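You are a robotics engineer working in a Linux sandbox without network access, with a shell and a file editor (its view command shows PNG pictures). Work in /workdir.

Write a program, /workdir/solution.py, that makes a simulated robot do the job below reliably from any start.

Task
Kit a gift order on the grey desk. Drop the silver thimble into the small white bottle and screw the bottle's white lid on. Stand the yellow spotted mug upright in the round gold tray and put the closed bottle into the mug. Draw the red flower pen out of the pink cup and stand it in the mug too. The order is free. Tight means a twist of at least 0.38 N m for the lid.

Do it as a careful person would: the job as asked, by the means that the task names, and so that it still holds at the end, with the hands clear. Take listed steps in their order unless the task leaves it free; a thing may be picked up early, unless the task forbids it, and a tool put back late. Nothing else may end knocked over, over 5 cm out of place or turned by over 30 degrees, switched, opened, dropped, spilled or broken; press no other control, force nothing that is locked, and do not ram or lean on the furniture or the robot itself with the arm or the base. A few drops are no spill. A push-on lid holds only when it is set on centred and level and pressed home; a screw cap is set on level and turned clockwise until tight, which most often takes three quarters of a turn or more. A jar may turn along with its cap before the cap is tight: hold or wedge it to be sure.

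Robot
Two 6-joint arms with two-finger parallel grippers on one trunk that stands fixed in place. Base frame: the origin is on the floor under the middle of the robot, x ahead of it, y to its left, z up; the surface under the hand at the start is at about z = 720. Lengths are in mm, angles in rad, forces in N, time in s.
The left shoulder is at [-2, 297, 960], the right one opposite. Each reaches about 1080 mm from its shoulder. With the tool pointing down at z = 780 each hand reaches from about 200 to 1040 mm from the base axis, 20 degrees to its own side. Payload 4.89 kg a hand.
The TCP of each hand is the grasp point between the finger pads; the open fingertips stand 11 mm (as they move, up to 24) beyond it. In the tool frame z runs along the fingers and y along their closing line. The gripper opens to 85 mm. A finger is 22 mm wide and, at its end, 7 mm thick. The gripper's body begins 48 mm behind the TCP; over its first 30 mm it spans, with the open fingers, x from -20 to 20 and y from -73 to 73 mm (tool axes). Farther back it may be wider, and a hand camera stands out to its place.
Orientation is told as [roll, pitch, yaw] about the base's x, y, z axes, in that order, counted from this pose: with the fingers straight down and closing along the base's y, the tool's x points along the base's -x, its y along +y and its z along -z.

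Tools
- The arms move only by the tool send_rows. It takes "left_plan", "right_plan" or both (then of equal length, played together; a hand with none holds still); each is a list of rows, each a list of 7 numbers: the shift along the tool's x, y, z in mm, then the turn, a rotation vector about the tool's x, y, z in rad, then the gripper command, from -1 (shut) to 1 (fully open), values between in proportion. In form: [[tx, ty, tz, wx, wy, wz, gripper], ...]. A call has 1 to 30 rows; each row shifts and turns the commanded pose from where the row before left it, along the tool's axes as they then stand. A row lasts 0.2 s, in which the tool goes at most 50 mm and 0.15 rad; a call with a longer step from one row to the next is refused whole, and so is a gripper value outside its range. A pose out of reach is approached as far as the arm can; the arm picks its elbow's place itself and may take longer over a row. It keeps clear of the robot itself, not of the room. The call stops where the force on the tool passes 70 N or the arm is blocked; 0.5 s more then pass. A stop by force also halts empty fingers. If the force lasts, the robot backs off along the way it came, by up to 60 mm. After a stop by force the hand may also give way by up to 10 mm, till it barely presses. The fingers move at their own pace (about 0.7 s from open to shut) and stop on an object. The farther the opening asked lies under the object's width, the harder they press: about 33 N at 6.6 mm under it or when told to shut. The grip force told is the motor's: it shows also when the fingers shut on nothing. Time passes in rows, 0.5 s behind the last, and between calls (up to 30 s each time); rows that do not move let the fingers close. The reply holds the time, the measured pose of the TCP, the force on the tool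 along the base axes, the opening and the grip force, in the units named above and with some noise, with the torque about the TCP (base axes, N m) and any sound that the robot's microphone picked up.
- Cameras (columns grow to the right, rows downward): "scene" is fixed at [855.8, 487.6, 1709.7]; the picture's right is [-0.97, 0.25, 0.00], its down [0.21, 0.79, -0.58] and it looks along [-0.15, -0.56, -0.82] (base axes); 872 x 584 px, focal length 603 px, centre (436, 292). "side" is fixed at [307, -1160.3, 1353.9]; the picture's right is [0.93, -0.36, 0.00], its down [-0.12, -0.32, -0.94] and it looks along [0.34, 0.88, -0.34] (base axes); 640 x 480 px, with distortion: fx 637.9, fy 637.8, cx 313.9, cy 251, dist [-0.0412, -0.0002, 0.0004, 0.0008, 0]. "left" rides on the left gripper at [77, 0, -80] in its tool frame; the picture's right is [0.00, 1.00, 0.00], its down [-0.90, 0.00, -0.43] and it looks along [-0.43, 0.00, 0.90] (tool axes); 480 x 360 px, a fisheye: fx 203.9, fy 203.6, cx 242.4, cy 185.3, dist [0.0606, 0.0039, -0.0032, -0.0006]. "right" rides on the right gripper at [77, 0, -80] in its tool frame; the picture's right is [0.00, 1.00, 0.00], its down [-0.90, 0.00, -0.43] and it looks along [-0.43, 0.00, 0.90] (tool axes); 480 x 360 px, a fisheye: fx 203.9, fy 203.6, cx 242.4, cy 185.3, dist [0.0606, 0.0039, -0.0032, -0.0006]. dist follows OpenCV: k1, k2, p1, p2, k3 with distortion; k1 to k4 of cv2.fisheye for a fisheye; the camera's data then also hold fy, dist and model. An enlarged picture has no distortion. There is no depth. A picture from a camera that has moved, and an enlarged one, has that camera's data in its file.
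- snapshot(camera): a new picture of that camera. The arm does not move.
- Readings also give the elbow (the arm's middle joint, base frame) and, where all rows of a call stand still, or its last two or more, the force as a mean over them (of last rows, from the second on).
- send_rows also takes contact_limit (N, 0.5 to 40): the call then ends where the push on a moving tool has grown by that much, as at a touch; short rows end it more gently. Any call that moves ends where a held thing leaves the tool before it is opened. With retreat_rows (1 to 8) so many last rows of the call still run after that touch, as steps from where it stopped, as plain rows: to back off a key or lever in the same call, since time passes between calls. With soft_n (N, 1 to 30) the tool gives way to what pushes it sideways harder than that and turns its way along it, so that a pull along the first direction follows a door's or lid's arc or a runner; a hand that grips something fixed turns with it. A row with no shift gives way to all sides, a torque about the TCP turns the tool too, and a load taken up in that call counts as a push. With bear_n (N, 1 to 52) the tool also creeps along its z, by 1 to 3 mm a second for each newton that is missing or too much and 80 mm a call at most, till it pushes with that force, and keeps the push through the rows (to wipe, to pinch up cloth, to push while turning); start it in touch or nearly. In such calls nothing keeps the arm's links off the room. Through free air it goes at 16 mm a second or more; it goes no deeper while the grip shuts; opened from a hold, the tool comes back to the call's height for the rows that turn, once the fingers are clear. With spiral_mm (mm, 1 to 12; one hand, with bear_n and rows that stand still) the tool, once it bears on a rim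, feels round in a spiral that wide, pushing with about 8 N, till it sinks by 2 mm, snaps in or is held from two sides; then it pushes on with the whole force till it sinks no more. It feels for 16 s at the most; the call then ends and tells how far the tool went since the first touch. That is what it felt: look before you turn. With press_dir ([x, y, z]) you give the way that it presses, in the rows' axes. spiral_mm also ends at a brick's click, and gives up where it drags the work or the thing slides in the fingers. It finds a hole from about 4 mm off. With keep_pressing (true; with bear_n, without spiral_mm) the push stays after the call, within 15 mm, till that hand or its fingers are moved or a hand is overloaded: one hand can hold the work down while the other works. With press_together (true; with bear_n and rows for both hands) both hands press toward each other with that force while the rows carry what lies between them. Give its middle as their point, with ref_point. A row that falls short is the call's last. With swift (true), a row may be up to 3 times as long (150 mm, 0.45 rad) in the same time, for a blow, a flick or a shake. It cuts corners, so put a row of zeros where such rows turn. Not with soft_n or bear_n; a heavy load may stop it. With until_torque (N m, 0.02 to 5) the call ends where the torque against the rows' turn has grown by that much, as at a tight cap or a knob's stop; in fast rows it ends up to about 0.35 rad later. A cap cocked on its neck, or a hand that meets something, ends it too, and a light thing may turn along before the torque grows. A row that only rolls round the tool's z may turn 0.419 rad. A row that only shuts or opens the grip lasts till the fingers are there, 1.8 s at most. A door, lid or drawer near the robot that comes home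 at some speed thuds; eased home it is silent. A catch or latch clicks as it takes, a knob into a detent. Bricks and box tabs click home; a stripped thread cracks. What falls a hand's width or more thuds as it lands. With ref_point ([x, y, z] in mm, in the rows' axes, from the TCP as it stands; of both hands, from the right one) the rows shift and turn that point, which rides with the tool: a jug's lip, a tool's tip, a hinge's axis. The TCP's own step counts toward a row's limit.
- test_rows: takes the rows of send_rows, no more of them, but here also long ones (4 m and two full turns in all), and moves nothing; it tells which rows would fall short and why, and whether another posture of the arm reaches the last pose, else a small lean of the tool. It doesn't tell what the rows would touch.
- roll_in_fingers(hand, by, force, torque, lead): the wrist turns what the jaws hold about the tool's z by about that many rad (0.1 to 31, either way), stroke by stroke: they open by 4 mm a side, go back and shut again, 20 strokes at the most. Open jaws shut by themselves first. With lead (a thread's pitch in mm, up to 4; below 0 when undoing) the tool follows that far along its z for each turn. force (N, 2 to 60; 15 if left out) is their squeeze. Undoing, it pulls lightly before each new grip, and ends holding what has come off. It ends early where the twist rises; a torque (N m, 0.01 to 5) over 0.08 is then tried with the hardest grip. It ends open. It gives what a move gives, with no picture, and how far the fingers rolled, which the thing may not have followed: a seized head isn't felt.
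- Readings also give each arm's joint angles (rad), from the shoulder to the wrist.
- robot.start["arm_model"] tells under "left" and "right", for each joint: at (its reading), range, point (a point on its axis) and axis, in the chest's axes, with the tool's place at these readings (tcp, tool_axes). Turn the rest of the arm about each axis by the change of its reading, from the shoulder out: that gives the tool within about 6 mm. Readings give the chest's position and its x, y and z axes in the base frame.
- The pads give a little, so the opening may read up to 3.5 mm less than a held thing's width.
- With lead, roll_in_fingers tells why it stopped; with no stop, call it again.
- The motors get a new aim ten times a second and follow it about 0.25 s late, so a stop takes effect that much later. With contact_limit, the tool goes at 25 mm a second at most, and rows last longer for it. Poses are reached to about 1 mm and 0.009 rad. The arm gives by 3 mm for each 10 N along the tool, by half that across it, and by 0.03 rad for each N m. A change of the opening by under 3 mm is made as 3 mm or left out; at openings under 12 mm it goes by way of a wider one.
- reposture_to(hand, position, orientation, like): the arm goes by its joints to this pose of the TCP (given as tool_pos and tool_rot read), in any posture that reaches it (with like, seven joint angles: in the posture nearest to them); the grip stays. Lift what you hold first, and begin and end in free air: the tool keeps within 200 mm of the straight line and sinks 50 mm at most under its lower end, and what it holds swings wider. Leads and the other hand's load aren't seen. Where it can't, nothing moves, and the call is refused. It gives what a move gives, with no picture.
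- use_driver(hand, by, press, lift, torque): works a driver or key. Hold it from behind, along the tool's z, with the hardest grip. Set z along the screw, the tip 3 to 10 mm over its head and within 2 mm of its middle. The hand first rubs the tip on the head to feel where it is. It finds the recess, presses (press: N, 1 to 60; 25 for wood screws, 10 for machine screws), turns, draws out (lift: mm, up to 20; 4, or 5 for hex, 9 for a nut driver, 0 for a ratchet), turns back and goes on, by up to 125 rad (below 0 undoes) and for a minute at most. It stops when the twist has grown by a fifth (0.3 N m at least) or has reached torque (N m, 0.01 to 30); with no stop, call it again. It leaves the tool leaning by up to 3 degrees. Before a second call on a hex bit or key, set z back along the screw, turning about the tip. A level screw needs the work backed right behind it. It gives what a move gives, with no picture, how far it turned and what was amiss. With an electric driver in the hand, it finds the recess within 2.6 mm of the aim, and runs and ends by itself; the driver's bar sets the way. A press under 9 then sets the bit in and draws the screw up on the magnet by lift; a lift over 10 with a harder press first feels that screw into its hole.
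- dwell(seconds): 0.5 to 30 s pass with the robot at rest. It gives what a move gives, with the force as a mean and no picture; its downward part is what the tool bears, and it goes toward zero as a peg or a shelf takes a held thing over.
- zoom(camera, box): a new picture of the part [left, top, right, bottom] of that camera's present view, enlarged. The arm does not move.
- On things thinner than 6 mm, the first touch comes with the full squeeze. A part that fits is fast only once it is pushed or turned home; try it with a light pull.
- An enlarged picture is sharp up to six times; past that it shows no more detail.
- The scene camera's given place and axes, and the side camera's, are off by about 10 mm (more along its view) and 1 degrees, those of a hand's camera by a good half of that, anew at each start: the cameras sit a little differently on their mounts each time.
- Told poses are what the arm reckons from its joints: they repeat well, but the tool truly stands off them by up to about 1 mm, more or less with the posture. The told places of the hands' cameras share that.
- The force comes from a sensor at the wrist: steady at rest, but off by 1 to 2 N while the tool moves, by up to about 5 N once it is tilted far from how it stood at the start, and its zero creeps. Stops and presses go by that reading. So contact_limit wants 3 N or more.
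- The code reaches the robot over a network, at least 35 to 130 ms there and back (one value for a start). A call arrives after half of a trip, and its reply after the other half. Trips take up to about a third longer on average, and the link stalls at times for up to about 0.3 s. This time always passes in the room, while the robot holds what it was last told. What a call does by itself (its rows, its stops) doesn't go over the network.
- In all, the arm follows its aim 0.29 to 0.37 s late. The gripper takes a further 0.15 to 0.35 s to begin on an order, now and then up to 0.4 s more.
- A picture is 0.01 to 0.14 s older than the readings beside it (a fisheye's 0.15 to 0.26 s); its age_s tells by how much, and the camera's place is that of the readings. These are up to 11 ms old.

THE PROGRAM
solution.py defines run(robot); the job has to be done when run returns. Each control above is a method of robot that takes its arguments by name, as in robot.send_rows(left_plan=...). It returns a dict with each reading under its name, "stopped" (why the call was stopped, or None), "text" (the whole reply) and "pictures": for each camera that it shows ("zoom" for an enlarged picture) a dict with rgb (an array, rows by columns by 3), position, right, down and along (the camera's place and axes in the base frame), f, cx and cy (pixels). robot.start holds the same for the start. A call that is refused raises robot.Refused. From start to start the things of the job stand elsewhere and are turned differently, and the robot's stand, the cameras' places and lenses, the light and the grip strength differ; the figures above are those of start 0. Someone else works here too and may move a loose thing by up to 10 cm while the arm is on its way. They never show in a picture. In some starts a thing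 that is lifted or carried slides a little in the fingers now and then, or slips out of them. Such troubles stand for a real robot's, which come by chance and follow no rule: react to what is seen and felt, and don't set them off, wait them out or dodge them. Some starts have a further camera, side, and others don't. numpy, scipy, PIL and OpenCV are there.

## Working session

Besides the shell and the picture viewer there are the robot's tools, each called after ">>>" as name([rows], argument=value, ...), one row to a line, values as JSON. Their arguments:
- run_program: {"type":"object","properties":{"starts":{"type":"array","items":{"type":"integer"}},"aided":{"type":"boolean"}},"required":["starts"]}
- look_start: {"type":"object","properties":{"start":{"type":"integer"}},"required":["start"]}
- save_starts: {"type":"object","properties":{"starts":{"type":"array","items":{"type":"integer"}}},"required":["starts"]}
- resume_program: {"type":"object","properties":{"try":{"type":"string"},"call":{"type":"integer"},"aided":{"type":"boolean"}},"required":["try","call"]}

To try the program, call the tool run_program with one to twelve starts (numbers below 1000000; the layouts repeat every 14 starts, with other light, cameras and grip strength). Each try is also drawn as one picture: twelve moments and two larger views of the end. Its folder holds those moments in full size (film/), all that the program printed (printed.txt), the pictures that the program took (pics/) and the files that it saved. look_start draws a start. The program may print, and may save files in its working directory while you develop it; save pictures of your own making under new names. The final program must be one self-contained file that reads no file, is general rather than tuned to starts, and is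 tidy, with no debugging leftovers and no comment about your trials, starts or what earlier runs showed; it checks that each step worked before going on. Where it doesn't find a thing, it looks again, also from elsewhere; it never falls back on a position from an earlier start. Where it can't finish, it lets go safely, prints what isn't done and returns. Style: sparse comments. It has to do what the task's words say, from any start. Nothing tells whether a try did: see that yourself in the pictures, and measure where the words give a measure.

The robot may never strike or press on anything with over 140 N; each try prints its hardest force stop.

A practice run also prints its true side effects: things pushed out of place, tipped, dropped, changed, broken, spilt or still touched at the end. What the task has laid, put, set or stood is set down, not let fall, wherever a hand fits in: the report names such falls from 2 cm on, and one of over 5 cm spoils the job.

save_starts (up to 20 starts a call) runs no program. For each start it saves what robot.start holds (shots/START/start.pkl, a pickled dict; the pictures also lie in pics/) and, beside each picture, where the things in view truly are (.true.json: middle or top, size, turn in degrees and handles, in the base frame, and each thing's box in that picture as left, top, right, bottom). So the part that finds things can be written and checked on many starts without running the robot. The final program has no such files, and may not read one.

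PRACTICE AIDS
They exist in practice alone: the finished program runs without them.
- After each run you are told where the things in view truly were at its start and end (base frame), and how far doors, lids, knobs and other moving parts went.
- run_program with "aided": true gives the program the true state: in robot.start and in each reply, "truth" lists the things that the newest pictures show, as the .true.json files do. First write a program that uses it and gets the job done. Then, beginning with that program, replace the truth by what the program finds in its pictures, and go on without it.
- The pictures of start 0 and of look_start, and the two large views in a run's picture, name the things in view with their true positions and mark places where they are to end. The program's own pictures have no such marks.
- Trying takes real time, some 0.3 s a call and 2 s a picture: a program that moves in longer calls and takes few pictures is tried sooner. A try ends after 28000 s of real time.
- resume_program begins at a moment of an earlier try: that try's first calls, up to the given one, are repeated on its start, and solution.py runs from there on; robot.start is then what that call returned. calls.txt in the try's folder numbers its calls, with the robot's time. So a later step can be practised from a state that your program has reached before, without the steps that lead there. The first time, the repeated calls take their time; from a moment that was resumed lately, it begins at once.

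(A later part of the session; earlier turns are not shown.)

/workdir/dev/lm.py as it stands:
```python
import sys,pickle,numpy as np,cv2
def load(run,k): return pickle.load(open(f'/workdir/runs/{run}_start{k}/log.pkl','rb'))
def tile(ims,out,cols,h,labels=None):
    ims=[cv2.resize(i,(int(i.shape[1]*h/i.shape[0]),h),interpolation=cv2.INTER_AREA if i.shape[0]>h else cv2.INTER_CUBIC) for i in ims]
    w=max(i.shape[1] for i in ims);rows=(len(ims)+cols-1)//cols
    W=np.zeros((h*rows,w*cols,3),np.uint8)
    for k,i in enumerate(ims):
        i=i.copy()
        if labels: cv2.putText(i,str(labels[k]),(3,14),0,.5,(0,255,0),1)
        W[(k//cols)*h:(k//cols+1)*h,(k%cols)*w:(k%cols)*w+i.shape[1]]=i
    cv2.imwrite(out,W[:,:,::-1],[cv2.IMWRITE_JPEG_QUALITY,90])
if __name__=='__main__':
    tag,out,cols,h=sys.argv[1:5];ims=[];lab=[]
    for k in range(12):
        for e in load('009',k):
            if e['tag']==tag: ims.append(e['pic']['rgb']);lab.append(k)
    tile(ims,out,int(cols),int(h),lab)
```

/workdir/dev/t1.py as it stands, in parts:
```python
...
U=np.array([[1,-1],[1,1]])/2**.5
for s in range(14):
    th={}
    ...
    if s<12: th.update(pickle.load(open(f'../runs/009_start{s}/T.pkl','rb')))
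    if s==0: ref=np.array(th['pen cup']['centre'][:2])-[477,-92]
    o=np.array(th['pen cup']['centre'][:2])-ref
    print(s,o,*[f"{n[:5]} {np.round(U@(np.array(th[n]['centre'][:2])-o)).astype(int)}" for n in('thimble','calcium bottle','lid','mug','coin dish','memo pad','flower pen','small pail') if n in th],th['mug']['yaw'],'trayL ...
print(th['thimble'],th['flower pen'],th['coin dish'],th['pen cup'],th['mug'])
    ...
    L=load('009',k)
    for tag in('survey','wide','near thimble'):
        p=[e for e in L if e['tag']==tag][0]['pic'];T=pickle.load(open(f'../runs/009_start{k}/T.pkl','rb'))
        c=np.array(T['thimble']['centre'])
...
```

View /tmp/a.jpg

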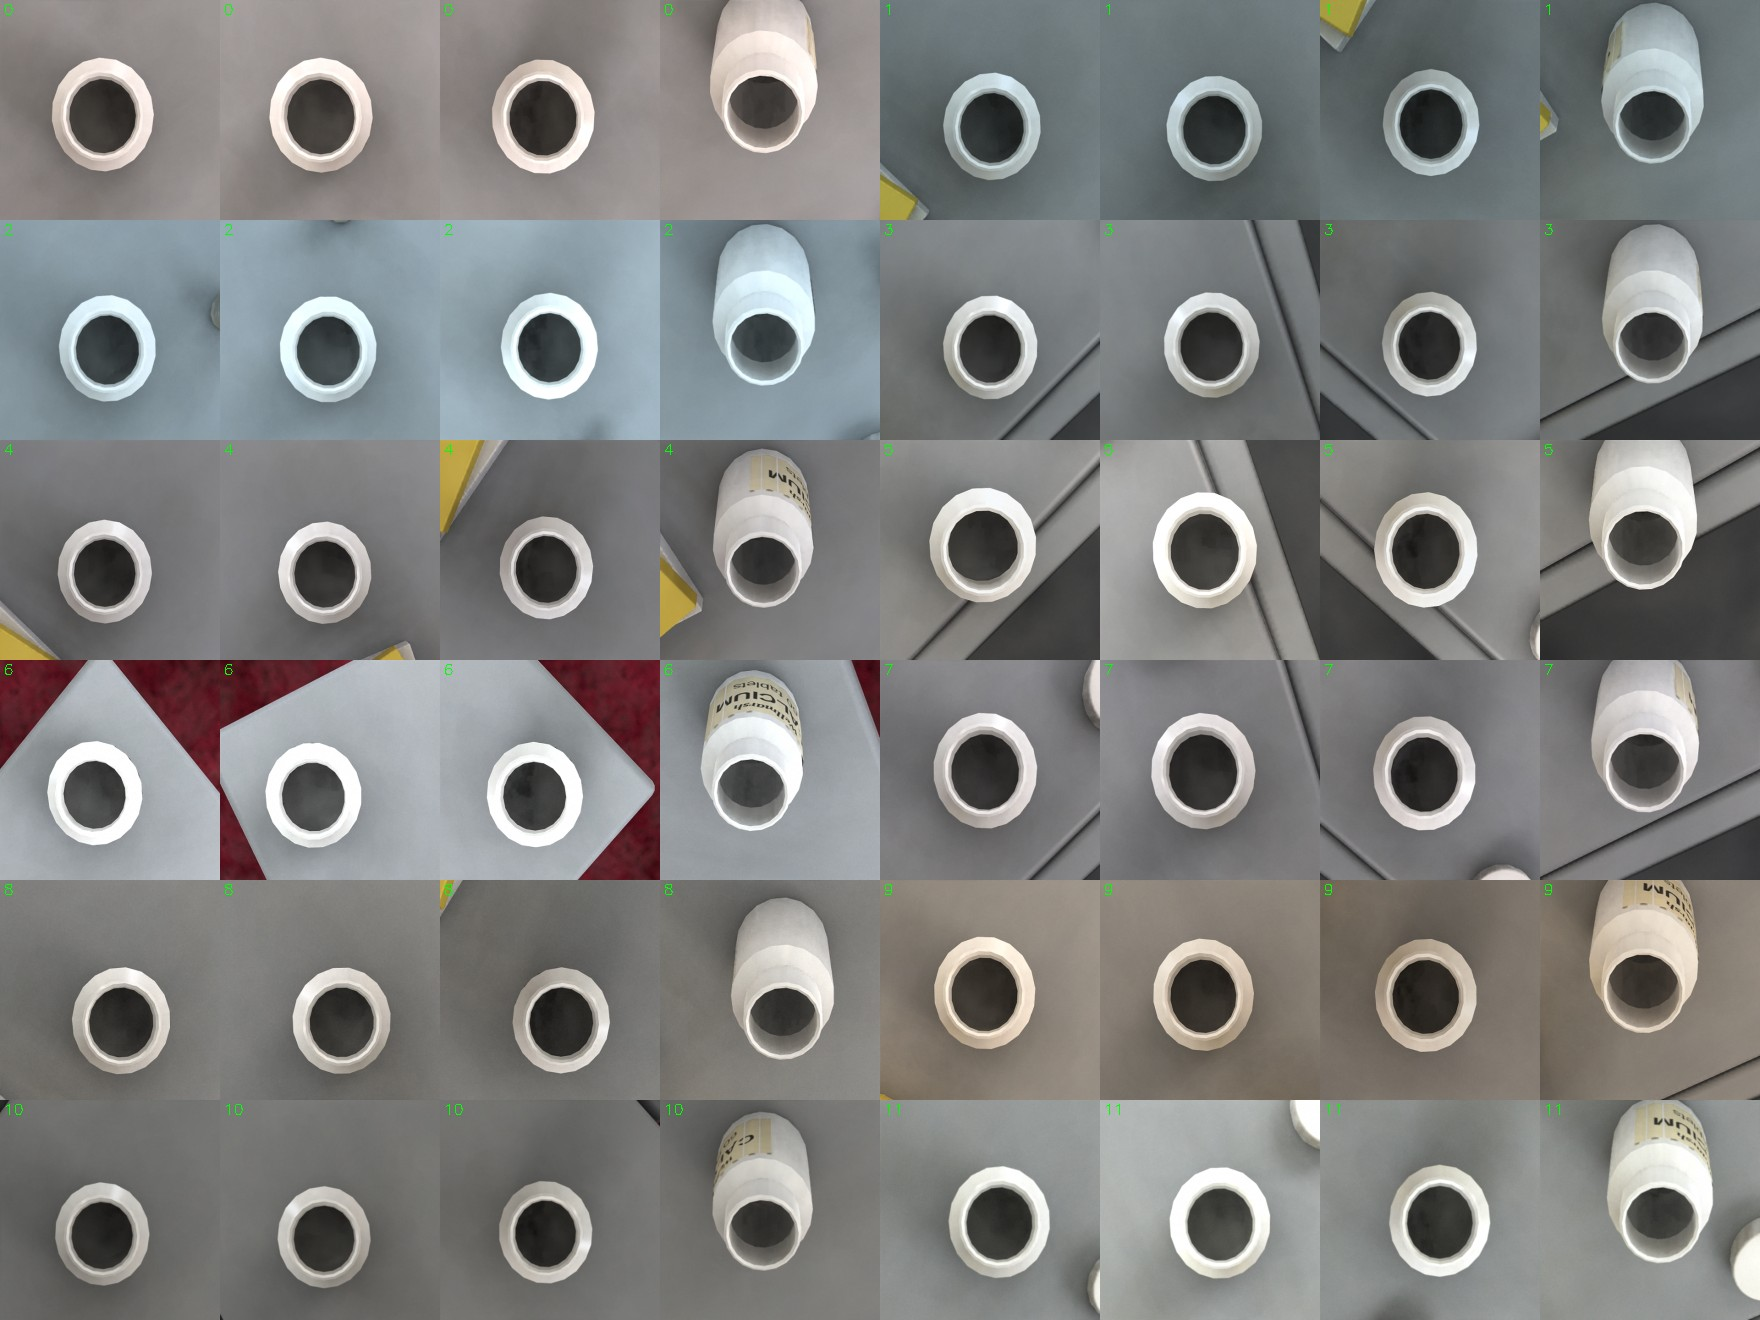

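```bash
cd /workdir/dev; sed -i "s/for s in range(14):/for s in (0,12,13):/; s/np.array(th\['pen cup'\]\['centre'\]\[:2\])/np.array(th['lid']['centre'][:2])/g; s/^print(th\['thimble'\].*//" t1.py; python3 t1.py
```

```text
0 [477. -92.] thimb [111  36] calci [184  93] lid [147 228] mug [414 228] coin  [168 554] memo  [382  78] flowe [540  71] small [547 238] -45.0 trayL 958
12 [ 442. -128.] thimb [39 47] calci [296 171] lid [147 228] mug [413 228] coin  [156 492] flowe [539  71] -45.0 trayL 895
13 [ 407. -163.] thimb [96 49] calci [247  30] lid [147 228] mug [413 228] coin  [179 366] flowe [539  71] -45.0 trayL 860
```

View /tmp/a.jpg

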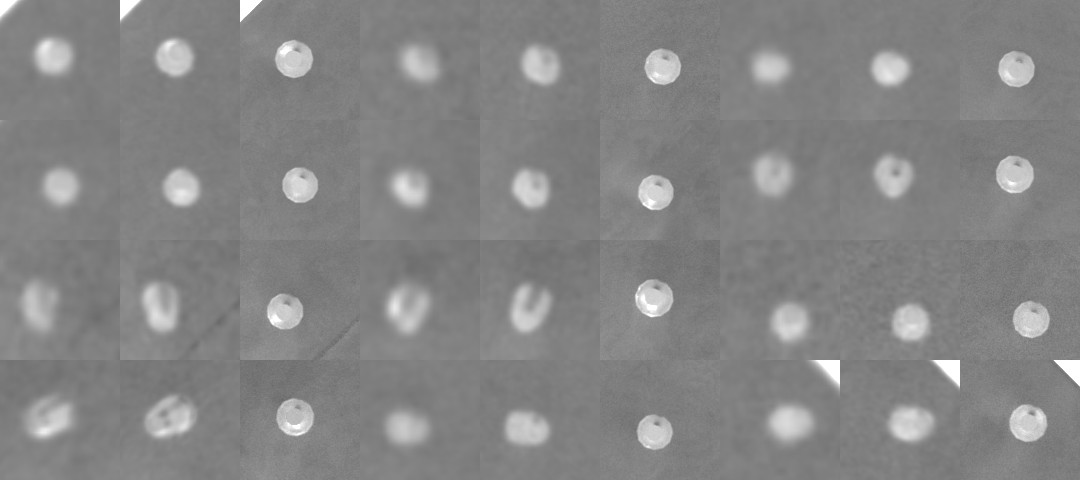

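```bash
cd /workdir/dev; cat > see.py <<'E'
import itertools
from typing import NamedTuple

import cv2
import numpy as np
from scipy.optimize import least_squares
from scipy.spatial.transform import Rotation

DESK_Z = 740.0
UP = np.array([0.0, 0.0, 1.0])
RNG = np.random.default_rng(0)


class Shape(NamedTuple):
    rings: tuple      # (radius, height) of the circles that make its outline
    tone: str         # the tone in which it stands out from the desk
    contrast: float
    base: float = DESK_Z


SHAPES = {
    "thimble": Shape(((9.2, 1), (6.5, 17), (3.7, 22)), "warm", 0.05),
    "lid": Shape(((18.8, 0), (18.8, 15)), "light", 0.2),
    "bottle": Shape(((20.8, 1), (20.8, 50), (15.5, 70)), "light", 0.15),
    "closed bottle": Shape(((20.8, 1), (20.8, 50), (18.8, 75)), "light", 0.15),
    "mug": Shape(((34, 1), (36.5, 8), (41.5, 110)), "warm", 0.5),
    "cup": Shape(((34, 1), (36.5, 8), (41.5, 110)), "pink", 0.2),
    "tray": Shape(((58, 0), (67.5, 19)), "warm", 0.4, DESK_Z + 2),
}


def unit(v):
    return v / np.linalg.norm(v, axis=-1, keepdims=True)


def level(angle):
    """Horizontal unit vectors at these headings."""
    angle = np.asarray(angle, float)
    return np.stack([np.cos(angle), np.sin(angle), 0 * angle], -1)


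def around(count):
    return level(np.arange(count) * 2 * np.pi / count)


def square(middle, reach, step):
    ticks = np.arange(-reach, reach + 1e-6, step)
    return middle + np.array([(x, y, 0) for x in ticks for y in ticks])


class View:
    """A picture from a hand's camera; `fix` corrects the camera's told place and axes."""

    def __init__(self, picture, fix):
        self.picture = picture
        axes = np.array([picture["right"], picture["down"], picture["along"]], float).T
        self.eye = np.array(picture["position"], float) + axes @ fix[:3]
        self.axes = axes @ Rotation.from_rotvec(fix[3:]).as_matrix()
        r, g, b = np.log(cv2.GaussianBlur(picture["rgb"].astype(np.float32), (0, 0), 0.7) + 8).transpose(2, 0, 1)
        warm, red = (r + g) / 2 - b, r - np.maximum(g, b)
        self.tones = dict(light=(r + g + b) / 3, warm=warm, red=red, pink=red - np.maximum(0, warm - 0.3))

    def pixels(self, points):
        p = self.picture
        x, y, z = np.moveaxis((points - self.eye) @ self.axes, -1, 0)
        if p.get("model") == "fisheye":
            off = np.hypot(x, y) + 1e-9
            angle = np.arctan2(off, z)
            scale = angle * np.polyval([*p["dist"][::-1], 1], angle ** 2) / off
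        else:
            scale = 1 / np.maximum(z, 1e-6)
        return p["cx"] + p["f"] * x * scale, p["cy"] + p.get("fy", p["f"]) * y * scale

    def tone(self, name, points):
        """The tone at which these points show; nan outside the picture."""
        u, v = self.pixels(points)
        return map_coordinates(self.tones[name], [v, u], order=1, cval=np.nan)

    def outline(self, shape, feet, normals):
        """The points of a standing round thing that lie on its outline in these directions."""
        radius, height = np.array(shape.rings, float).T
        offset = feet - self.eye
        spread = ((offset @ normals.T)[..., None] + radius) / np.maximum(-offset[..., None, None, 2] - height, 1)
        ring = spread.argmax(-1)[..., None]
        return feet[..., None, :] + radius[ring] * normals + height[ring] * UP

    def step(self, shape, points, across):
        """How fully the tone falls across these points, from -1 to 1."""
        fall = self.tone(shape.tone, points - across) - self.tone(shape.tone, points + across)
        return np.nan_to_num(np.clip(fall / shape.contrast, -1, 1))

    def fit(self, shape, foot, free_height=False):
        """Snap an outline to the edges near it. Gives its foot and the share of it that is seen."""
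        normals, foot, seen = around(72), np.array(foot, float), 0.0
        size = max(shape.rings)[0]
        tolerance = 0.5 + size / 70
        for width in (3 + size / 8, 2 + size / 20, 2 * tolerance, 2 * tolerance):
            points = self.outline(shape, foot, normals)
            shifts = np.linspace(-width, width, 41)
            probes = points[:, None] + shifts[:, None] * normals[:, None]
            across = normals[:, None] * tolerance
            fall = np.nan_to_num(self.tone(shape.tone, probes - across) - self.tone(shape.tone, probes + across))
            peak = fall.max(1)
            ridge = np.maximum(fall - 0.7 * peak[:, None], 0) + 1e-9
            ridge *= abs(shifts - shifts[fall.argmax(1), None]) < 1.5 * tolerance
            gap = ridge @ shifts / ridge.sum(1)
            sight = points - self.eye
            lever = np.c_[normals[:, :2], free_height * (normals * sight).sum(1) / -sight[:, 2]]
            strong = peak > shape.contrast / 2
            move = np.zeros(3)
            for soft in (width, width / 2, tolerance, tolerance / 2, tolerance / 2):
                weight = strong / (1 + ((gap - lever @ move) / soft) ** 2) ** 2
                move = np.linalg.solve(lever.T * weight @ lever + np.diag([1e-2, 1e-2, 1e-4]), lever.T * weight @ gap)
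            foot += move
            seen = np.mean(strong & (abs(gap - lever @ move) < tolerance))
        return foot, seen

    def find(self, shape, near, reach, free_height=False):
        """The best match for a shape within reach of a point: its foot and the share seen."""
        margin = 2.5 + max(shape.rings)[0] / 12
        feet = square(np.r_[near[:2], shape.base], reach, margin)
        normals = around(20)
        score = self.step(shape, self.outline(shape, feet, normals), margin * normals).mean(1)
        fits = []
        for _ in range(4):
            best = feet[score.argmax()]
            fits.append(self.fit(shape, best, free_height))
            score[np.linalg.norm(feet - best, axis=1) < 3 * margin] = -1
        return max(fits, key=lambda fit: fit[1])
E
sed -i 's/^from scipy.optimize/from scipy.ndimage import map_coordinates\nfrom scipy.optimize/' see.py
cat > t2.py <<'E'
from see import *
from lm import *
import time
np.set_printoptions(precision=1,suppress=True,linewidth=200)
def truth(k):
    T=pickle.load(open(f'../runs/009_start{k}/T.pkl','rb'));C=lambda n:np.array(T[n]['centre'],float)
    a=np.radians(T['mug']['yaw'])
    return {'thimble':C('thimble'),'lid':C('lid'),'bottle':C('calcium bottle'),'mug':C('mug')-16*level(a),'cup':C('pen cup')-16*level(-np.pi/4),'tray':C('coin dish')}
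def calib(pics,shape):
    Z=np.zeros(6);obs=[]
    for p,sh,near in pics:
        v=View(p,Z);f,s=v.find(sh,near,25,True);obs.append((v,(f+UP*sh.rings[-1][1]-v.eye)@v.axes,sh,s))
    names=list({o[2] for o in obs})
    def res(x):
        out=[x[:3]/8,x[3:6]/.015]
        for v,c,sh,s in obs:
            i=names.index(sh)
            P=np.r_[x[6+2*i:8+2*i],sh.base+sh.rings[-1][1]]
            d=Rotation.from_rotvec(x[3:6]).inv().apply((P-v.eye)@v.axes-x[:3])-c
            ray=unit(c);out+=[(d-ray*(d@ray))/.3,[d@ray/2]]
        return np.concatenate(out)
    x0=np.zeros(6+2*len(names))
    for i,sh in enumerate(names): x0[6+2*i:8+2*i]=[n for p,s,n in pics if s==sh][0][:2]
    r=least_squares(res,x0,x_scale='jac')
    return r.x[:6],np.abs(r.fun[6:]).max(),[o[3] for o in obs]
if __name__=='__main__':
  fixes={}
  for k in range(12):
    L=load('009',k);T=truth(k);G=lambda t:[e['pic'] for e in L if e['tag']==t]
    fix,r,seen=calib([(p,SHAPES['bottle'],T['bottle']) for p in G('cal')+G('far calcium bottle')]+[(p,SHAPES['lid'],T['lid']) for p in G('near lid')+G('far lid')],None)
    fixes[k]=fix
    print(k,'fix',fix[:3],np.degrees(fix[3:]),'res %.1f'%r,np.array(seen)*10)
    out=[]
    for tag,n in(('near thimble','thimble'),('far thimble','thimble'),('near lid','lid'),('cal','bottle'),('mug','mug'),('pen','cup')):
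        f,s=View(G(tag)[0],fix).find(SHAPES[n],T[n],20);out.append(f'{n} {(f-T[n])[:2]} {s:.2f}')
    print('    ',*out)
    for tag in('survey','wide'):
      out=[];t=time.time()
      for n in T:
        f,s=View(G(tag)[0],np.zeros(6)).find(SHAPES[n],np.array([750,-150,740]),350,True);out.append(f'{n} {np.linalg.norm((f-T[n])[:2]):.0f} {s:.2f}')
      print('    ',tag,*out,'%.1fs'%(time.time()-t))
  pickle.dump(fixes,open('fixes.pkl','wb'))
E
python3 t2.py
```

```text
0 fix [ 2.9 -2.4  3.8] [-0.3  0.1 -0.2] res 3.1 [10.  10.  10.   7.4 10.  10.   9.9]
     thimble [ 0.2 -0.2] 1.00 thimble [0.  0.2] 1.00 lid [0.1 0.5] 1.00 bottle [-0.7  0.3] 1.00 mug [-4.2  0.3] 0.62 cup [-2.   0.8] 0.83
     survey thimble 586 0.49 lid 22 0.43 bottle 5 0.92 mug 9 0.19 cup 443 0.22 tray 16 0.44 0.8s
     wide thimble 3 0.94 lid 11 0.43 bottle 4 1.00 mug 14 0.35 cup 435 0.26 tray 626 0.21 0.6s
1 fix [-0.5  1.  -6.8] [ 0.2 -0.1 -0.1] res 2.5 [10.  10.  10.   9.9 10.  10.  10. ]
     thimble [ 0.5 -0.2] 1.00 thimble [0.9 0.4] 0.78 lid [-0.2  0.3] 1.00 bottle [ 0.6 -0.7] 1.00 mug [-3.9 -0.2] 0.58 cup [-1.6  0.9] 0.89
     survey thimble 250 0.50 lid 3 0.67 bottle 2 0.93 mug 172 0.12 cup 458 0.25 tray 3 0.32 0.7s
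     wide thimble 1 0.61 lid 4 1.00 bottle 4 1.00 mug 18 0.44 cup 460 0.24 tray 3 0.39 0.6s
2 fix [-1.8 -1.5 -7.4] [-0.1  0.6  0.5] res 2.3 [10.  10.  10.  10.  10.  10.   9.7]
     thimble [ 0.6 -0.4] 1.00 thimble [ 0.5 -0.2] 0.88 lid [ 0.1 -0.5] 1.00 bottle [ 0.3 -0.6] 1.00 mug [-3.6 -0.8] 0.58 cup [-0.6 -0.4] 0.75
     survey thimble 391 0.46 lid 4 0.69 bottle 4 1.00 mug 7 0.17 cup 589 0.22 tray 6 0.54 0.7s
     wide thimble 4 0.86 lid 4 0.83 bottle 4 1.00 mug 7 0.43 cup 429 0.22 tray 5 0.54 0.6s
3 fix [  2.5   0.7 -10.9] [-0.3 -0.6 -0.4] res 2.4 [10.  10.  10.   9.7  9.7 10.   9.7]
     thimble [ 0. -1.] 1.00 thimble [-0.2 -1.1] 0.94 lid [-0.2 -1. ] 1.00 bottle [ 0.2 -0.4] 1.00 mug [-4.  -0.9] 0.71 cup [-1.8 -0.5] 0.86
     survey thimble 522 0.57 lid 12 0.65 bottle 1 0.96 mug 12 0.19 cup 440 0.21 tray 5 0.42 0.7s
     wide thimble 1 1.00 lid 17 0.68 bottle 2 1.00 mug 330 0.24 cup 550 0.19 tray 2 0.51 0.5s
4 fix [  0.7   1.2 -13. ] [0.2 0.5 0. ] res 3.0 [10.  10.  10.   9.9  9.9 10.   9.6]
     thimble [1.1 0.2] 1.00 thimble [1.8 0.3] 0.82 lid [0.6 0.3] 1.00 bottle [ 0.3 -0.2] 1.00 mug [-2.7 -0.4] 0.60 cup [-1.   0.4] 0.83
     survey thimble 173 0.43 lid 8 0.74 bottle 5 0.92 mug 251 0.46 cup 584 0.22 tray 15 0.68 0.7s
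     wide thimble 7 0.76 lid 8 0.89 bottle 8 1.00 mug 252 0.58 cup 437 0.21 tray 13 0.89 0.6s
5 fix [ 0.5 -0.5  6.6] [-0.1  0.4  0.5] res 3.3 [10.  10.  10.   6.9 10.  10.  10. ]
     thimble [0.  0.1] 1.00 thimble [0.4 0.5] 0.83 lid [-0.   0.6] 1.00 bottle [ 0.2 -0. ] 1.00 mug [-3.3  0.2] 0.64 cup [-1.6  0.4] 0.76
     survey thimble 107 0.43 lid 7 0.68 bottle 7 0.88 mug 15 0.22 cup 458 0.26 tray 17 0.39 0.7s
     wide thimble 7 0.72 lid 4 1.00 bottle 4 1.00 mug 22 0.38 cup 458 0.26 tray 24 0.35 0.6s
6 fix [  7.5  -3.  -10.5] [-0.1  0.1 -0.2] res 14.8 [10.  10.  10.   5.7  9.3 10.   9.7]
     thimble [-0.6 -0.9] 1.00 thimble [ 1.  -1.1] 0.64 lid [-0.5  0.4] 1.00 bottle [-0.7 -0.4] 1.00 mug [-3.  -0.4] 0.65 cup [-2.2  0.3] 0.86
     survey thimble 290 0.46 lid 15 0.67 bottle 9 0.79 mug 17 0.29 cup 624 0.22 tray 14 0.40 0.7s
     wide thimble 10 0.65 lid 10 0.99 bottle 9 0.90 mug 8 0.44 cup 426 0.24 tray 14 0.39 0.5s
7 fix [3.1 2.4 6.2] [ 0.9 -0.  -0.2] res 3.1 [10.  10.  10.   6.8  9.3 10.   9.7]
     thimble [-0.1 -0.6] 1.00 thimble [ 0.9 -0.8] 0.72 lid [-0.3 -0.4] 1.00 bottle [-0.6  0.2] 1.00 mug [-3.5 -0.7] 0.58 cup [-1.5 -0.5] 0.85
     survey thimble 159 0.31 lid 3 0.67 bottle 4 0.93 mug 18 0.19 cup 591 0.26 tray 442 0.44 0.7s
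     wide thimble 4 0.62 lid 3 0.94 bottle 3 0.96 mug 13 0.44 cup 552 0.18 tray 16 0.36 0.6s
8 fix [-4.  -5.5 -5.3] [ 0.5 -0.5  0.4] res 2.2 [10.  10.  10.   9.6  9.6 10.  10. ]
     thimble [0.2 0.5] 1.00 thimble [0.1 0.8] 0.90 lid [-0.1  0.4] 1.00 bottle [-0.2 -0.2] 1.00 mug [-3.2 -0.3] 0.57 cup [-1.5  0.9] 0.81
     survey thimble 409 0.50 lid 12 0.89 bottle 11 0.99 mug 143 0.18 cup 566 0.28 tray 3 0.54 0.7s
     wide thimble 11 0.96 lid 11 0.89 bottle 12 1.00 mug 12 0.43 cup 558 0.22 tray 2 0.56 0.6s
9 fix [ 2.7 -1.   2.7] [-0.2  0.1 -0.3] res 2.7 [10.  10.  10.   7.4 10.  10.  10. ]
     thimble [-0.3 -0.1] 1.00 thimble [ 0.2 -0.9] 0.75 lid [-0.6 -0.1] 1.00 bottle [-0.6 -0.2] 1.00 mug [-3.9 -0. ] 0.62 cup [-2.2 -0. ] 0.81
     survey thimble 216 0.35 lid 5 0.74 bottle 6 0.99 mug 10 0.15 cup 588 0.22 tray 18 0.60 0.7s
     wide thimble 7 0.68 lid 4 1.00 bottle 4 1.00 mug 15 0.42 cup 9 0.26 tray 13 0.53 0.6s
10 fix [  1.3  -1.5 -12.8] [-0.1  0.1  0.6] res 3.2 [10.  10.  10.   9.9  9.9 10.   9.7]
     thimble [-0.3 -0.2] 1.00 thimble [-0.1  0.7] 0.74 lid [-0.4 -0.1] 1.00 bottle [-0.4 -0.8] 1.00 mug [-4.3  0.1] 0.60 cup [-3.4  0.3] 0.71
     survey thimble 172 0.53 lid 20 0.54 bottle 6 0.97 mug 249 0.26 cup 437 0.28 tray 9 0.58 0.7s
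     wide thimble 10 0.76 lid 30 0.62 bottle 6 0.96 mug 250 0.51 cup 437 0.32 tray 9 0.85 0.6s
11 fix [0.1 0.9 2.9] [ 1.  -1.1 -0.6] res 13.8 [10.  10.  10.   8.5  9.6 10.   5.1]
     thimble [-0.8 -1.4] 1.00 thimble [-2.1 -2.9] 0.67 lid [-0.8 -1.3] 1.00 bottle [ 0.1 -0.5] 1.00 mug [-2.2  0.5] 0.58 cup [-3.3 -0.7] 0.88
     survey thimble 268 0.57 lid 11 0.53 bottle 187 0.39 mug 15 0.18 cup 591 0.25 tray 10 0.57 0.8s
     wide thimble 3 0.67 lid 7 0.67 bottle 4 1.00 mug 10 0.33 cup 493 0.24 tray 8 0.40 0.6s
```

```bash
cd /workdir/dev; cat > t3.py <<'E'
from t2 import *
fixes=pickle.load(open('fixes.pkl','rb'))
from lib0 import onz
def edges(v,shape,foot,width):
    n=around(120);P=v.outline(shape,foot,n);sh=np.linspace(-width,width,81)
    pr=P[:,None]+sh[:,None]*n[:,None];a=n[:,None]*.5
    f=np.nan_to_num(v.tone(shape.tone,pr-a)-v.tone(shape.tone,pr+a))
    ok=f.max(1)>shape.contrast*.4
    return (P+sh[f.argmax(1),None]*n)[ok]
def sdf(E,eye,rings,foot):
    out=[]
    for r,h in rings:
        Q=eye+(E-eye)*((foot[2]+h-eye[2])/(E[:,2]-eye[2]))[:,None]
        out.append(np.linalg.norm(Q[:,:2]-foot[:2],axis=1)-r)
    return np.min(out,0)
def dense(rings):
    R=np.array(rings);return np.concatenate([np.linspace(R[i],R[i+1],8) for i in range(len(R)-1)])
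def run(name,tags,free,off,hand=False):
    shape=SHAPES[name];D=[]
    for k in (0,1,2,3,4,5,7,8,9,10):
        L=load('009',k);T=truth(k);yaw=np.radians(pickle.load(open(f'../runs/009_start{k}/T.pkl','rb'))['mug']['yaw']) if name=='mug' else -np.pi/4
        for e in L:
            if e['tag'] in tags:
                v=View(e['pic'],fixes[k]);f,s=v.find(shape,T[name],15)
                if s>.3:D.append((v,edges(v,shape,f,2+shape.rings[0][0]/8),np.r_[T[name][:2],shape.base],level(yaw)))
    R0=np.array(shape.rings,float)
    def rings(x):
        R=R0.copy()
        for i,ij in enumerate(free):R[ij]+=x[i+1]
        return R
    def res(x): return np.concatenate([sdf(E,v.eye,dense(rings(x)),c+off*x[0]*d) for v,E,c,d in D]+[x*.2])
    r=least_squares(res,np.zeros(len(free)+1),loss='cauchy',f_scale=.5)
    print(name,len(D),'off',r.x[0].round(1),rings(r.x).tolist().__repr__()[:0],np.round(rings(r.x),1).tolist(),'mad',np.median(abs(r.fun)).round(2))
run('mug',('mug','wide'),[(0,0),(1,0),(1,1),(2,0),(2,1)],1)
run('cup',('pen',),[(0,0),(1,0),(1,1),(2,0),(2,1)],1)
run('tray',('wide','survey'),[(0,0),(1,0),(1,1)],0)
run('thimble',('near thimble','far thimble'),[(0,0),(1,0),(1,1),(2,0),(2,1)],0)
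run('lid',('near lid','far lid'),[(0,0),(1,0),(1,1)],0)
run('bottle',('cal','far calcium bottle'),[(0,0),(0,1),(1,0),(1,1),(2,0),(2,1)],0)
T=pickle.load(open(f'../runs/009_start0/T.pkl','rb'))
for n in('mug','pen cup','coin dish','thimble','flower pen','calcium bottle','lid'):print({k:v for k,v in T[n].items() if k!='box'})
E
python3 t3.py
```

```text
mug 17 off 0.4  [[37.5, 1.0], [36.5, 8.0], [42.2, 109.4]] mad 0.51
cup 20 off -0.1  [[35.4, 1.0], [36.1, 7.5], [39.9, 110.3]] mad 0.44
tray 17 off 0.0  [[58.8, 0.0], [67.0, 18.0]] mad 0.98
thimble 20 off 0.0  [[9.4, 1.0], [7.1, 17.8], [3.7, 22.0]] mad 0.33
lid 20 off 0.0  [[18.7, 0.0], [18.8, 14.2]] mad 0.34
bottle 50 off 0.0  [[21.0, 3.4], [20.9, 51.1], [15.0, 70.9]] mad 0.37
{'name': 'mug', 'centre': [931.0, -223.0, 795.0], 'size': [116.0, 84.0, 110.0], 'yaw': -45.0, 'tilt': 0, 'foot_top_z': [740.0, 850.0]}
{'name': 'pen cup', 'centre': [938.0, -428.0, 795.0], 'size': [112.0, 80.0, 110.0], 'yaw': -45.0, 'tilt': 0, 'foot_top_z': [740.0, 850.0]}
{'name': 'coin dish', 'centre': [988.0, 181.0, 752.0], 'size': [140.0, 133.0, 19.0], 'yaw': 110.0, 'tilt': 0, 'foot_top_z': [742.0, 761.0]}
{'name': 'thimble', 'centre': [581.0, -145.0, 751.0], 'size': [19.0, 19.0, 22.0], 'yaw': -90.0, 'tilt': 0, 'foot_top_z': [740.0, 762.0]}
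{'name': 'flower pen', 'centre': [909.0, -423.0, 830.0], 'size': [26.0, 26.0, 191.0], 'yaw': -22.0, 'tilt': 29, 'foot_top_z': [737.0, 922.0]}
{'name': 'calcium bottle', 'centre': [673.0, -156.0, 775.0], 'size': [42.0, 42.0, 70.0], 'yaw': 147.0, 'tilt': 0, 'foot_top_z': [740.0, 810.0]}
{'name': 'lid', 'centre': [742.0, -35.0, 747.0], 'size': [38.0, 38.0, 15.0], 'yaw': -45.0, 'tilt': 0, 'foot_top_z': [740.0, 755.0]}
```

```bash
cd /workdir/dev; python3 - <<'E'
import re
s=open('see.py').read()
a=s.index('SHAPES = {');b=s.index('}\n',a)+2
s=s[:a]+'''SHAPES = {
    "thimble": Shape(((9.4, 1), (7.1, 18), (3.7, 22)), "warm", 0.05),
    "lid": Shape(((18.8, 0), (18.8, 14.5)), "light", 0.2),
    "bottle": Shape(((21, 3), (21, 51), (15, 70.5)), "light", 0.15),
    "closed bottle": Shape(((21, 3), (21, 51), (18.8, 74.5)), "light", 0.15),
    "mug": Shape(((37.3, 0), (42, 110)), "warm", 0.5),
    "cup": Shape(((35.4, 0), (40, 110)), "pink", 0.2),
    "tray": Shape(((59, 0), (67, 18)), "warm", 0.4, DESK_Z + 2),
}
'''+s[b:]
s+='''
    def streak(self, points, axis, margin):
        """How much redder than both its sides a pen's shaft through these points would be."""
        side = unit(np.cross(points - self.eye, axis))
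        inner, outer = side * max(PEN_RADIUS - margin, 0), side * (PEN_RADIUS + margin)
        falls = [self.tone("red", points + way * inner) - self.tone("red", points + way * outer) for way in (1, -1)]
        return np.nan_to_num(np.tanh(np.minimum(*falls) / 0.5))


PEN_RADIUS = 3.5


def fit_pen(views, tips, axes, stations, tip_play):
    """The best of these guesses at the pen's tip and axis, refined; with its score in the worst view."""
    def scores(tips, axes, margin):
        points = tips[:, None] + stations[:, None] * axes[:, None]
        return np.array([view.streak(points, axes[:, None], margin).mean(1) for view in views])

    middle = stations.mean()
    for margin in np.geomspace(4, 0.8, 14):
        best = np.argsort(-scores(tips, axes, margin).sum(0))[:12]
        tip, axis = tips[best[0]], axes[best[0]]
        best = np.repeat(best, 40)
        middles = tips[best] + middle * axes[best] + RNG.normal(0, margin / 3, (len(best), 3))
        tips = tips[best] + RNG.normal(0, margin / 2, (len(best), 3)) * tip_play
        axes = unit(middles - tips)
    return tip, axis, scores(tip[None], axis[None], 2).min()
'''
open('see.py','w').write(s)
E
cat > t4.py <<'E'
from t2 import *
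fixes=pickle.load(open('fixes.pkl','rb'));ims=[]
for k in range(12):
    L=load('009',k);T=truth(k);V=[View(e['pic'],fixes[k]) for e in L if e['tag']=='pen']
    c,s=V[0].find(SHAPES['cup'],T['cup'],20)
    foot=np.concatenate([around(16)*29,around(8)*15]);top=around(72)*32.5
    tips=np.repeat(c+foot+5*UP,len(top),0);axes=unit(np.tile(c+top+110*UP,(len(foot),1))-tips)
    t=time.time();tip,a,s=fit_pen(V,tips,axes,np.linspace(95,150,12),np.array([1,1,0]))
    print(k,tip-c,'tilt %.1f az %.1f s %.2f'%(np.degrees(np.arccos(a[2])),np.degrees(np.arctan2(a[1],a[0])),s),'rim r %.1f'%np.linalg.norm((tip+a*105/a[2]-c)[:2]),tip+95.5*a-pickle.load(open(f'../runs/009_start{k}/T.pkl','rb'))['flower pen']['centre'],'%.1fs'%(time.time()-t))
    if k in(0,6):
        for v in V:
            side=unit(np.cross(tip+150*a-v.eye,a));g=np.mgrid[-25:25:.125,80:205:.125]
            u,w=v.pixels(tip+g[0][...,None]*side+g[1][...,None]*a)
            im=cv2.remap(v.picture['rgb'],u.astype('f'),w.astype('f'),cv2.INTER_LINEAR).copy()
            for x in range(80,205,10): im[:20,(x-80)*8]=(0,255,0);cv2.putText(im,str(x),((x-80)*8,32),0,.5,(0,255,0))
            for y in range(-20,25,10): im[(y+25)*8,:20]=(0,255,0)
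            ims.append(im)
tile(ims,'/tmp/a.jpg',2,300)
E
python3 t4.py
```

```text
0 [21.3 19.1  5. ] tilt 28.7 az -146.3 s 0.69 rim r 29.4 [ 0.5  0.1 -1.2] 0.1s
1 [20.1 14.5  5. ] tilt 27.4 az -149.0 s 0.66 rim r 29.7 [-0.  -1.8 -0.2] 0.1s
2 [20.8 16.9  5. ] tilt 28.1 az -148.0 s 0.66 rim r 29.6 [ 0.4 -1.7 -0.7] 0.1s
3 [20.8 17.5  5. ] tilt 28.1 az -147.2 s 0.67 rim r 29.4 [-0.5 -1.8 -0.8] 0.1s
4 [21.7 21.6  5. ] tilt 29.3 az -144.9 s 0.66 rim r 29.1 [ 1.9  0.7 -1.7] 0.1s
5 [20.5 16.3  5. ] tilt 28.0 az -147.6 s 0.68 rim r 30.0 [ 0.7 -1.3 -0.7] 0.1s
6 [19.4 14.6  5. ] tilt 27.2 az -148.7 s 0.63 rim r 29.8 [-0.3 -1.9 -0. ] 0.1s
7 [21.9 20.2  5. ] tilt 28.8 az -147.2 s 0.69 rim r 28.7 [ 0.1  0.6 -1.3] 0.1s
8 [20.6 15.1  5. ] tilt 27.8 az -148.8 s 0.64 rim r 30.1 [ 0.4 -1.4 -0.6] 0.0s
9 [20.7 15.7  5. ] tilt 27.9 az -148.0 s 0.68 rim r 29.8 [ 0.1 -2.1 -0.6] 0.1s
10 [21.6 16.4  5. ] tilt 28.3 az -147.8 s 0.67 rim r 29.6 [-0.5 -1.5 -0.9] 0.1s
11 [20.3 18.4  5. ] tilt 27.8 az -146.2 s 0.66 rim r 28.6 [-0.4 -1.2 -0.5] 0.1s
```

View /tmp/a.jpg

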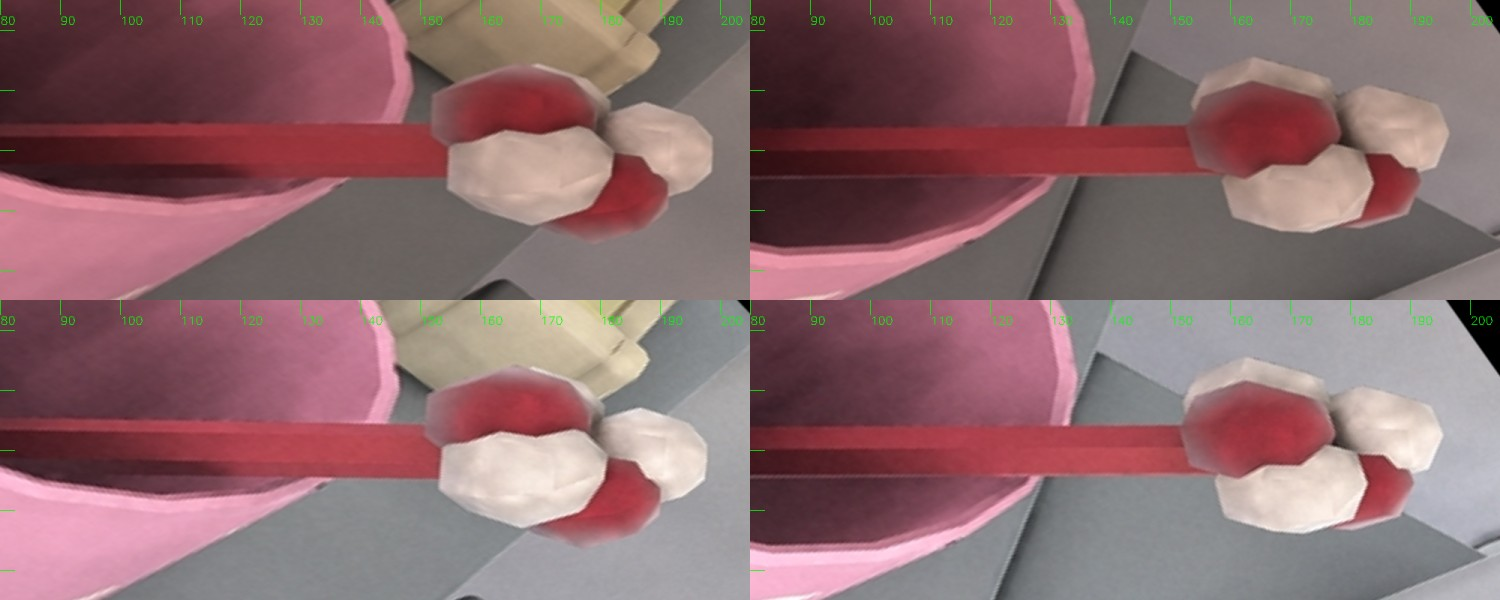

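```bash
cd /workdir/dev; sed -i 's/^PEN_RADIUS = 3.5/PEN_RADIUS = 4.2/' see.py; python3 t4.py | cut -c1-80; cat > t5.py <<'E'
from see import *
tip=np.array([21,17,5.]);t,az=np.radians([28,-147.5]);a=np.sin(t)*level(az)+np.cos(t)*UP
rim=np.concatenate([around(180)*r+z*UP for r,z in((37,110),(40,110),(39.7,104),(39.4,98))])
e1=unit(np.cross(a,UP));e2=np.cross(a,e1);c=around(36)
fl=np.concatenate([tip+s*a+r*(c[:,:1]*e1+c[:,1:2]*e2) for s,r in((154,8),(157,11),(162,13.5),(170,14),(180,14),(190,11))])
def dist(P,lo,hi):
    d=np.maximum(lo-P,P-hi);return np.where((d<0).all(-1),d.max(-1),np.linalg.norm(np.maximum(d,0),axis=-1)).min()
out=[]
for ang in(60,65,70,75,80):
  for h in(-30,-45,-58,-70):
    best=(-99,)
    for s in range(134,146):
      for depth in(8,12,15):
        e=level(np.radians(h));e=unit(e-a*(e@a));A=np.radians(ang);z=np.sin(A)*e-np.cos(A)*a;y=np.cross(a,e);R=np.c_[np.cross(y,z),y,z];p=tip+s*a-depth*z
        g=[]
        for P in(rim,fl):
            Q=(P-p)@R;Q[:,1]=abs(Q[:,1]);g.append(min(dist(Q,np.array([-11,4.2,5]),np.array([11,18,24])),dist(Q,np.array([-11,4.2,-20]),np.array([11,25,5]))))
        best=max(best,(round(min(g),1),s,depth,round(z[2],2)))
    print(ang,h,[float(b) for b in best],end=' | ')
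  print()
E
python3 t5.py; python3 - <<'E'
import pickle
d=pickle.load(open('/workdir/shots/0/start.pkl','rb'));print(d['arm_model']['right']);print(d.keys())
E
grep -h -o "grip left[^t]*\|stopped[^,]*" /workdir/runs/00[4-8]_start0/printed.txt | sort | uniq -c | head; grep -h -v "None" /workdir/runs/00[4-8]_start0/printed.txt | grep "^go" | cut -c1-330 | head -5
```

```text
0 [19.4  4.4  5. ] tilt 25.4 az -158.0 s 0.59 rim r 30.3 [-1.2 -4.5  1.3] 0.1s
1 [20.1  7.9  5. ] tilt 26.1 az -154.7 s 0.61 rim r 30.0 [-0.4 -3.8  0.7] 0.1s
2 [21.5  7.5  5. ] tilt 26.6 az -156.5 s 0.61 rim r 29.9 [ 0.  -4.4  0.4] 0.1s
3 [19.3  3.4  5. ] tilt 25.1 az -159.0 s 0.60 rim r 30.2 [-2.  -5.9  1.5] 0.0s
4 [18.6  2.   5. ] tilt 24.7 az -160.0 s 0.57 rim r 30.5 [-0.6 -5.7  1.7] 0.0s
5 [19.7  3.9  5. ] tilt 25.4 az -158.3 s 0.59 rim r 30.4 [-0.4 -4.7  1.2] 0.1s
6 [19.8  4.3  5. ] tilt 25.4 az -158.4 s 0.59 rim r 30.1 [-0.7 -4.6  1.3] 0.0s
7 [17.8  3.7  5. ] tilt 24.5 az -159.3 s 0.56 rim r 30.1 [-2.5 -5.1  1.9] 0.1s
8 [21.2  6.2  5. ] tilt 26.3 az -157.2 s 0.59 rim r 30.2 [ 0.  -3.6  0.6] 0.1s
9 [20.1  1.7  5. ] tilt 25.2 az -160.5 s 0.59 rim r 30.5 [-1.  -6.   1.4] 0.1s
10 [20.3  1.2  5. ] tilt 25.2 az -161.0 s 0.58 rim r 30.4 [-2.  -5.8  1.4] 0.1s
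11 [18.9 10.2  5. ] tilt 25.6 az -152.6 s 0.59 rim r 28.9 [-1.4 -3.7  1.1] 0.1s
60 -30 [-0.4, 138.0, 15.0, -0.27] | 60 -45 [-0.3, 138.0, 15.0, -0.36] | 60 -58 [-0.2, 138.0, 15.0, -0.44] | 60 -70 [-0.3, 138.0, 15.0, -0.52] | 
65 -30 [0.3, 138.0, 15.0, -0.2] | 65 -45 [0.2, 138.0, 15.0, -0.29] | 65 -58 [0.4, 138.0, 15.0, -0.38] | 65 -70 [0.3, 138.0, 15.0, -0.45] | 
70 -30 [0.8, 139.0, 15.0, -0.12] | 70 -45 [0.8, 139.0, 15.0, -0.22] | 70 -58 [0.8, 139.0, 15.0, -0.31] | 70 -70 [0.8, 139.0, 15.0, -0.39] | 
75 -30 [1.8, 139.0, 15.0, -0.04] | 75 -45 [1.7, 139.0, 15.0, -0.14] | 75 -58 [1.7, 139.0, 15.0, -0.23] | 75 -70 [1.7, 139.0, 15.0, -0.32] | 
80 -30 [2.6, 139.0, 15.0, 0.04] | 80 -45 [2.6, 139.0, 15.0, -0.06] | 80 -58 [2.6, 139.0, 15.0, -0.16] | 80 -70 [2.6, 139.0, 15.0, -0.24] | 
{'at': [-0.06493, 0.04573, 0.0, 1.6537, 1.69978, 1.57045, -0.06545], 'range': [[-2.96706, 2.96706], [-1.65806, 1.95477], [0.0, 0.0], [0.03491, 2.86234], [-1.15192, 4.76475], [-2.96706, 2.96706], [-3.05433, 3.05433]], 'point': [[60.0, -420.0, 0.0], [68.9, -282.3, 0.0], [68.9, -282.3, 0.0], [79.9, -414.3, 424.6], [467.8, -439.5, 374.3], [476.0, -312.7, 374.3], [575.9, -319.2, 274.3]], 'axis': [[0.0, 0.0, 1.0], [0.0648, 0.9979, 0.0], [0.0, 0.0, 0.0], [0.0648, 0.9979, 0.0], [-0.0648, -0.9979, 0.0], [-0.9979, 0.0648, -0.0004], [0.0004, 0.0004, -1.0]], 'slides': [False, False, False, False, False, False, False], 'tcp': [575.9, -319.1, 132.3], 'tool_axes': [[-1.0, -0.0005, -0.0004], [-0.0005, 1.0, 0.0004], [0.0004, 0.0004, -1.0]]}
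dict_keys(['stopped', 'text', 'time', 'left_tool_pos', 'left_tool_rot', 'left_contact_force', 'left_ft_torque', 'left_grip_width', 'left_gripper_force', 'left_joint angles', 'left_elbow', 'right_tool_pos', 'right_tool_rot', 'right_contact_force', 'right_ft_torque', 'right_grip_width', 'right_gripper_force', 'right_joint angles', 'right_elbow', 'chest position', 'chest axes', 'pictures', 'arm_model'])
      1 grip left 0 -> 37.2 32.1 F [0.7, 1.5, 0.2] [667.7, -150.2, 772.9] 
      1 grip left 65 -> 65.1 0.0 F [0.3, -0.6, 0.0] [469.4, 64.8, 1167.4] 
      1 grip left 65 -> 65.5 0.1 F [1.3, 1.0, -1.8] [667.3, -151.2, 772.3] 
      1 stopped in row 14 (right hand): the force on the tool changed by as much as was asked; the commanded pose now lies on the row's line
      1 stopped in row 3 (right hand): the force on the tool changed by as much as was asked; the commanded pose now lies on the row's line
      1 stopped in row 6 (right hand): the force on the tool changed by as much as was asked; the commanded pose now lies on the row's line
      1 stopped in row 7 (right hand): the force on the tool changed by as much as was asked; the commanded pose now lies on the row's line
      1 stopped in row 7 (right hand): the torque grew by the amount asked; the commanded pose is now the measured one p [672.9
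      2 stopped in row 9 (right hand): the force on the tool changed by as much as was asked; the commanded pose now lies on the row's line
go right [ 673. -156.  815.] err [-0.7  0.5 14.6] [-0.002  0.002  0.002] stopped in row 9 (right hand): the force on the tool changed by as much as was asked; the commanded pose now lies on the row's line, as far along as the tool got F [1.3, 1.0, -0.3] T [-0.03, 0.08, 0.01] w 37.2 t 45.2 []
go right [730. -75. 840.] err [ 0.5  0.4 11.6] [-0.002  0.002  0.   ] stopped in row 6 (right hand): the force on the tool changed by as much as was asked; the commanded pose now lies on the row's line, as far along as the tool got F [0.2, 0.0, -0.8] T [-0.02, 0.08, 0.02] w 7.6 t 134.4 []
go right [774. -75. 830.] err [ 0.7  0.4 31.1] [-0.002  0.005 -0.002] stopped in row 7 (right hand): the force on the tool changed by as much as was asked; the commanded pose now lies on the row's line, as far along as the tool got F [-0.1, 0.5, -1.4] T [-0.04, 0.02, 0.0] w 37.6 t 152.8 []
go right [763.7 -74.7 825. ] err [ 0.7 -0.1  9.2] [-0.004 -0.001 -0.002] stopped in row 14 (right hand): the force on the tool changed by as much as was asked; the commanded pose now lies on the row's line, as far along as the tool got F [0.8, 0.0, 0.8] T [-0.02, 0.07, 0.01] w 37.6 t 154.7 []
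go right [763.7 -74.7 825. ] err [0.5 0.5 9.4] [ 0.002  0.004 -0.   ] stopped in row 3 (right hand): the force on the tool changed by as much as was asked; the commanded pose now lies on the row's line, as far along as the tool got F [-0.3, -0.2, 0.7] T [-0.03, -0.03, 0.01] w 37.6 t 168.8 []
```

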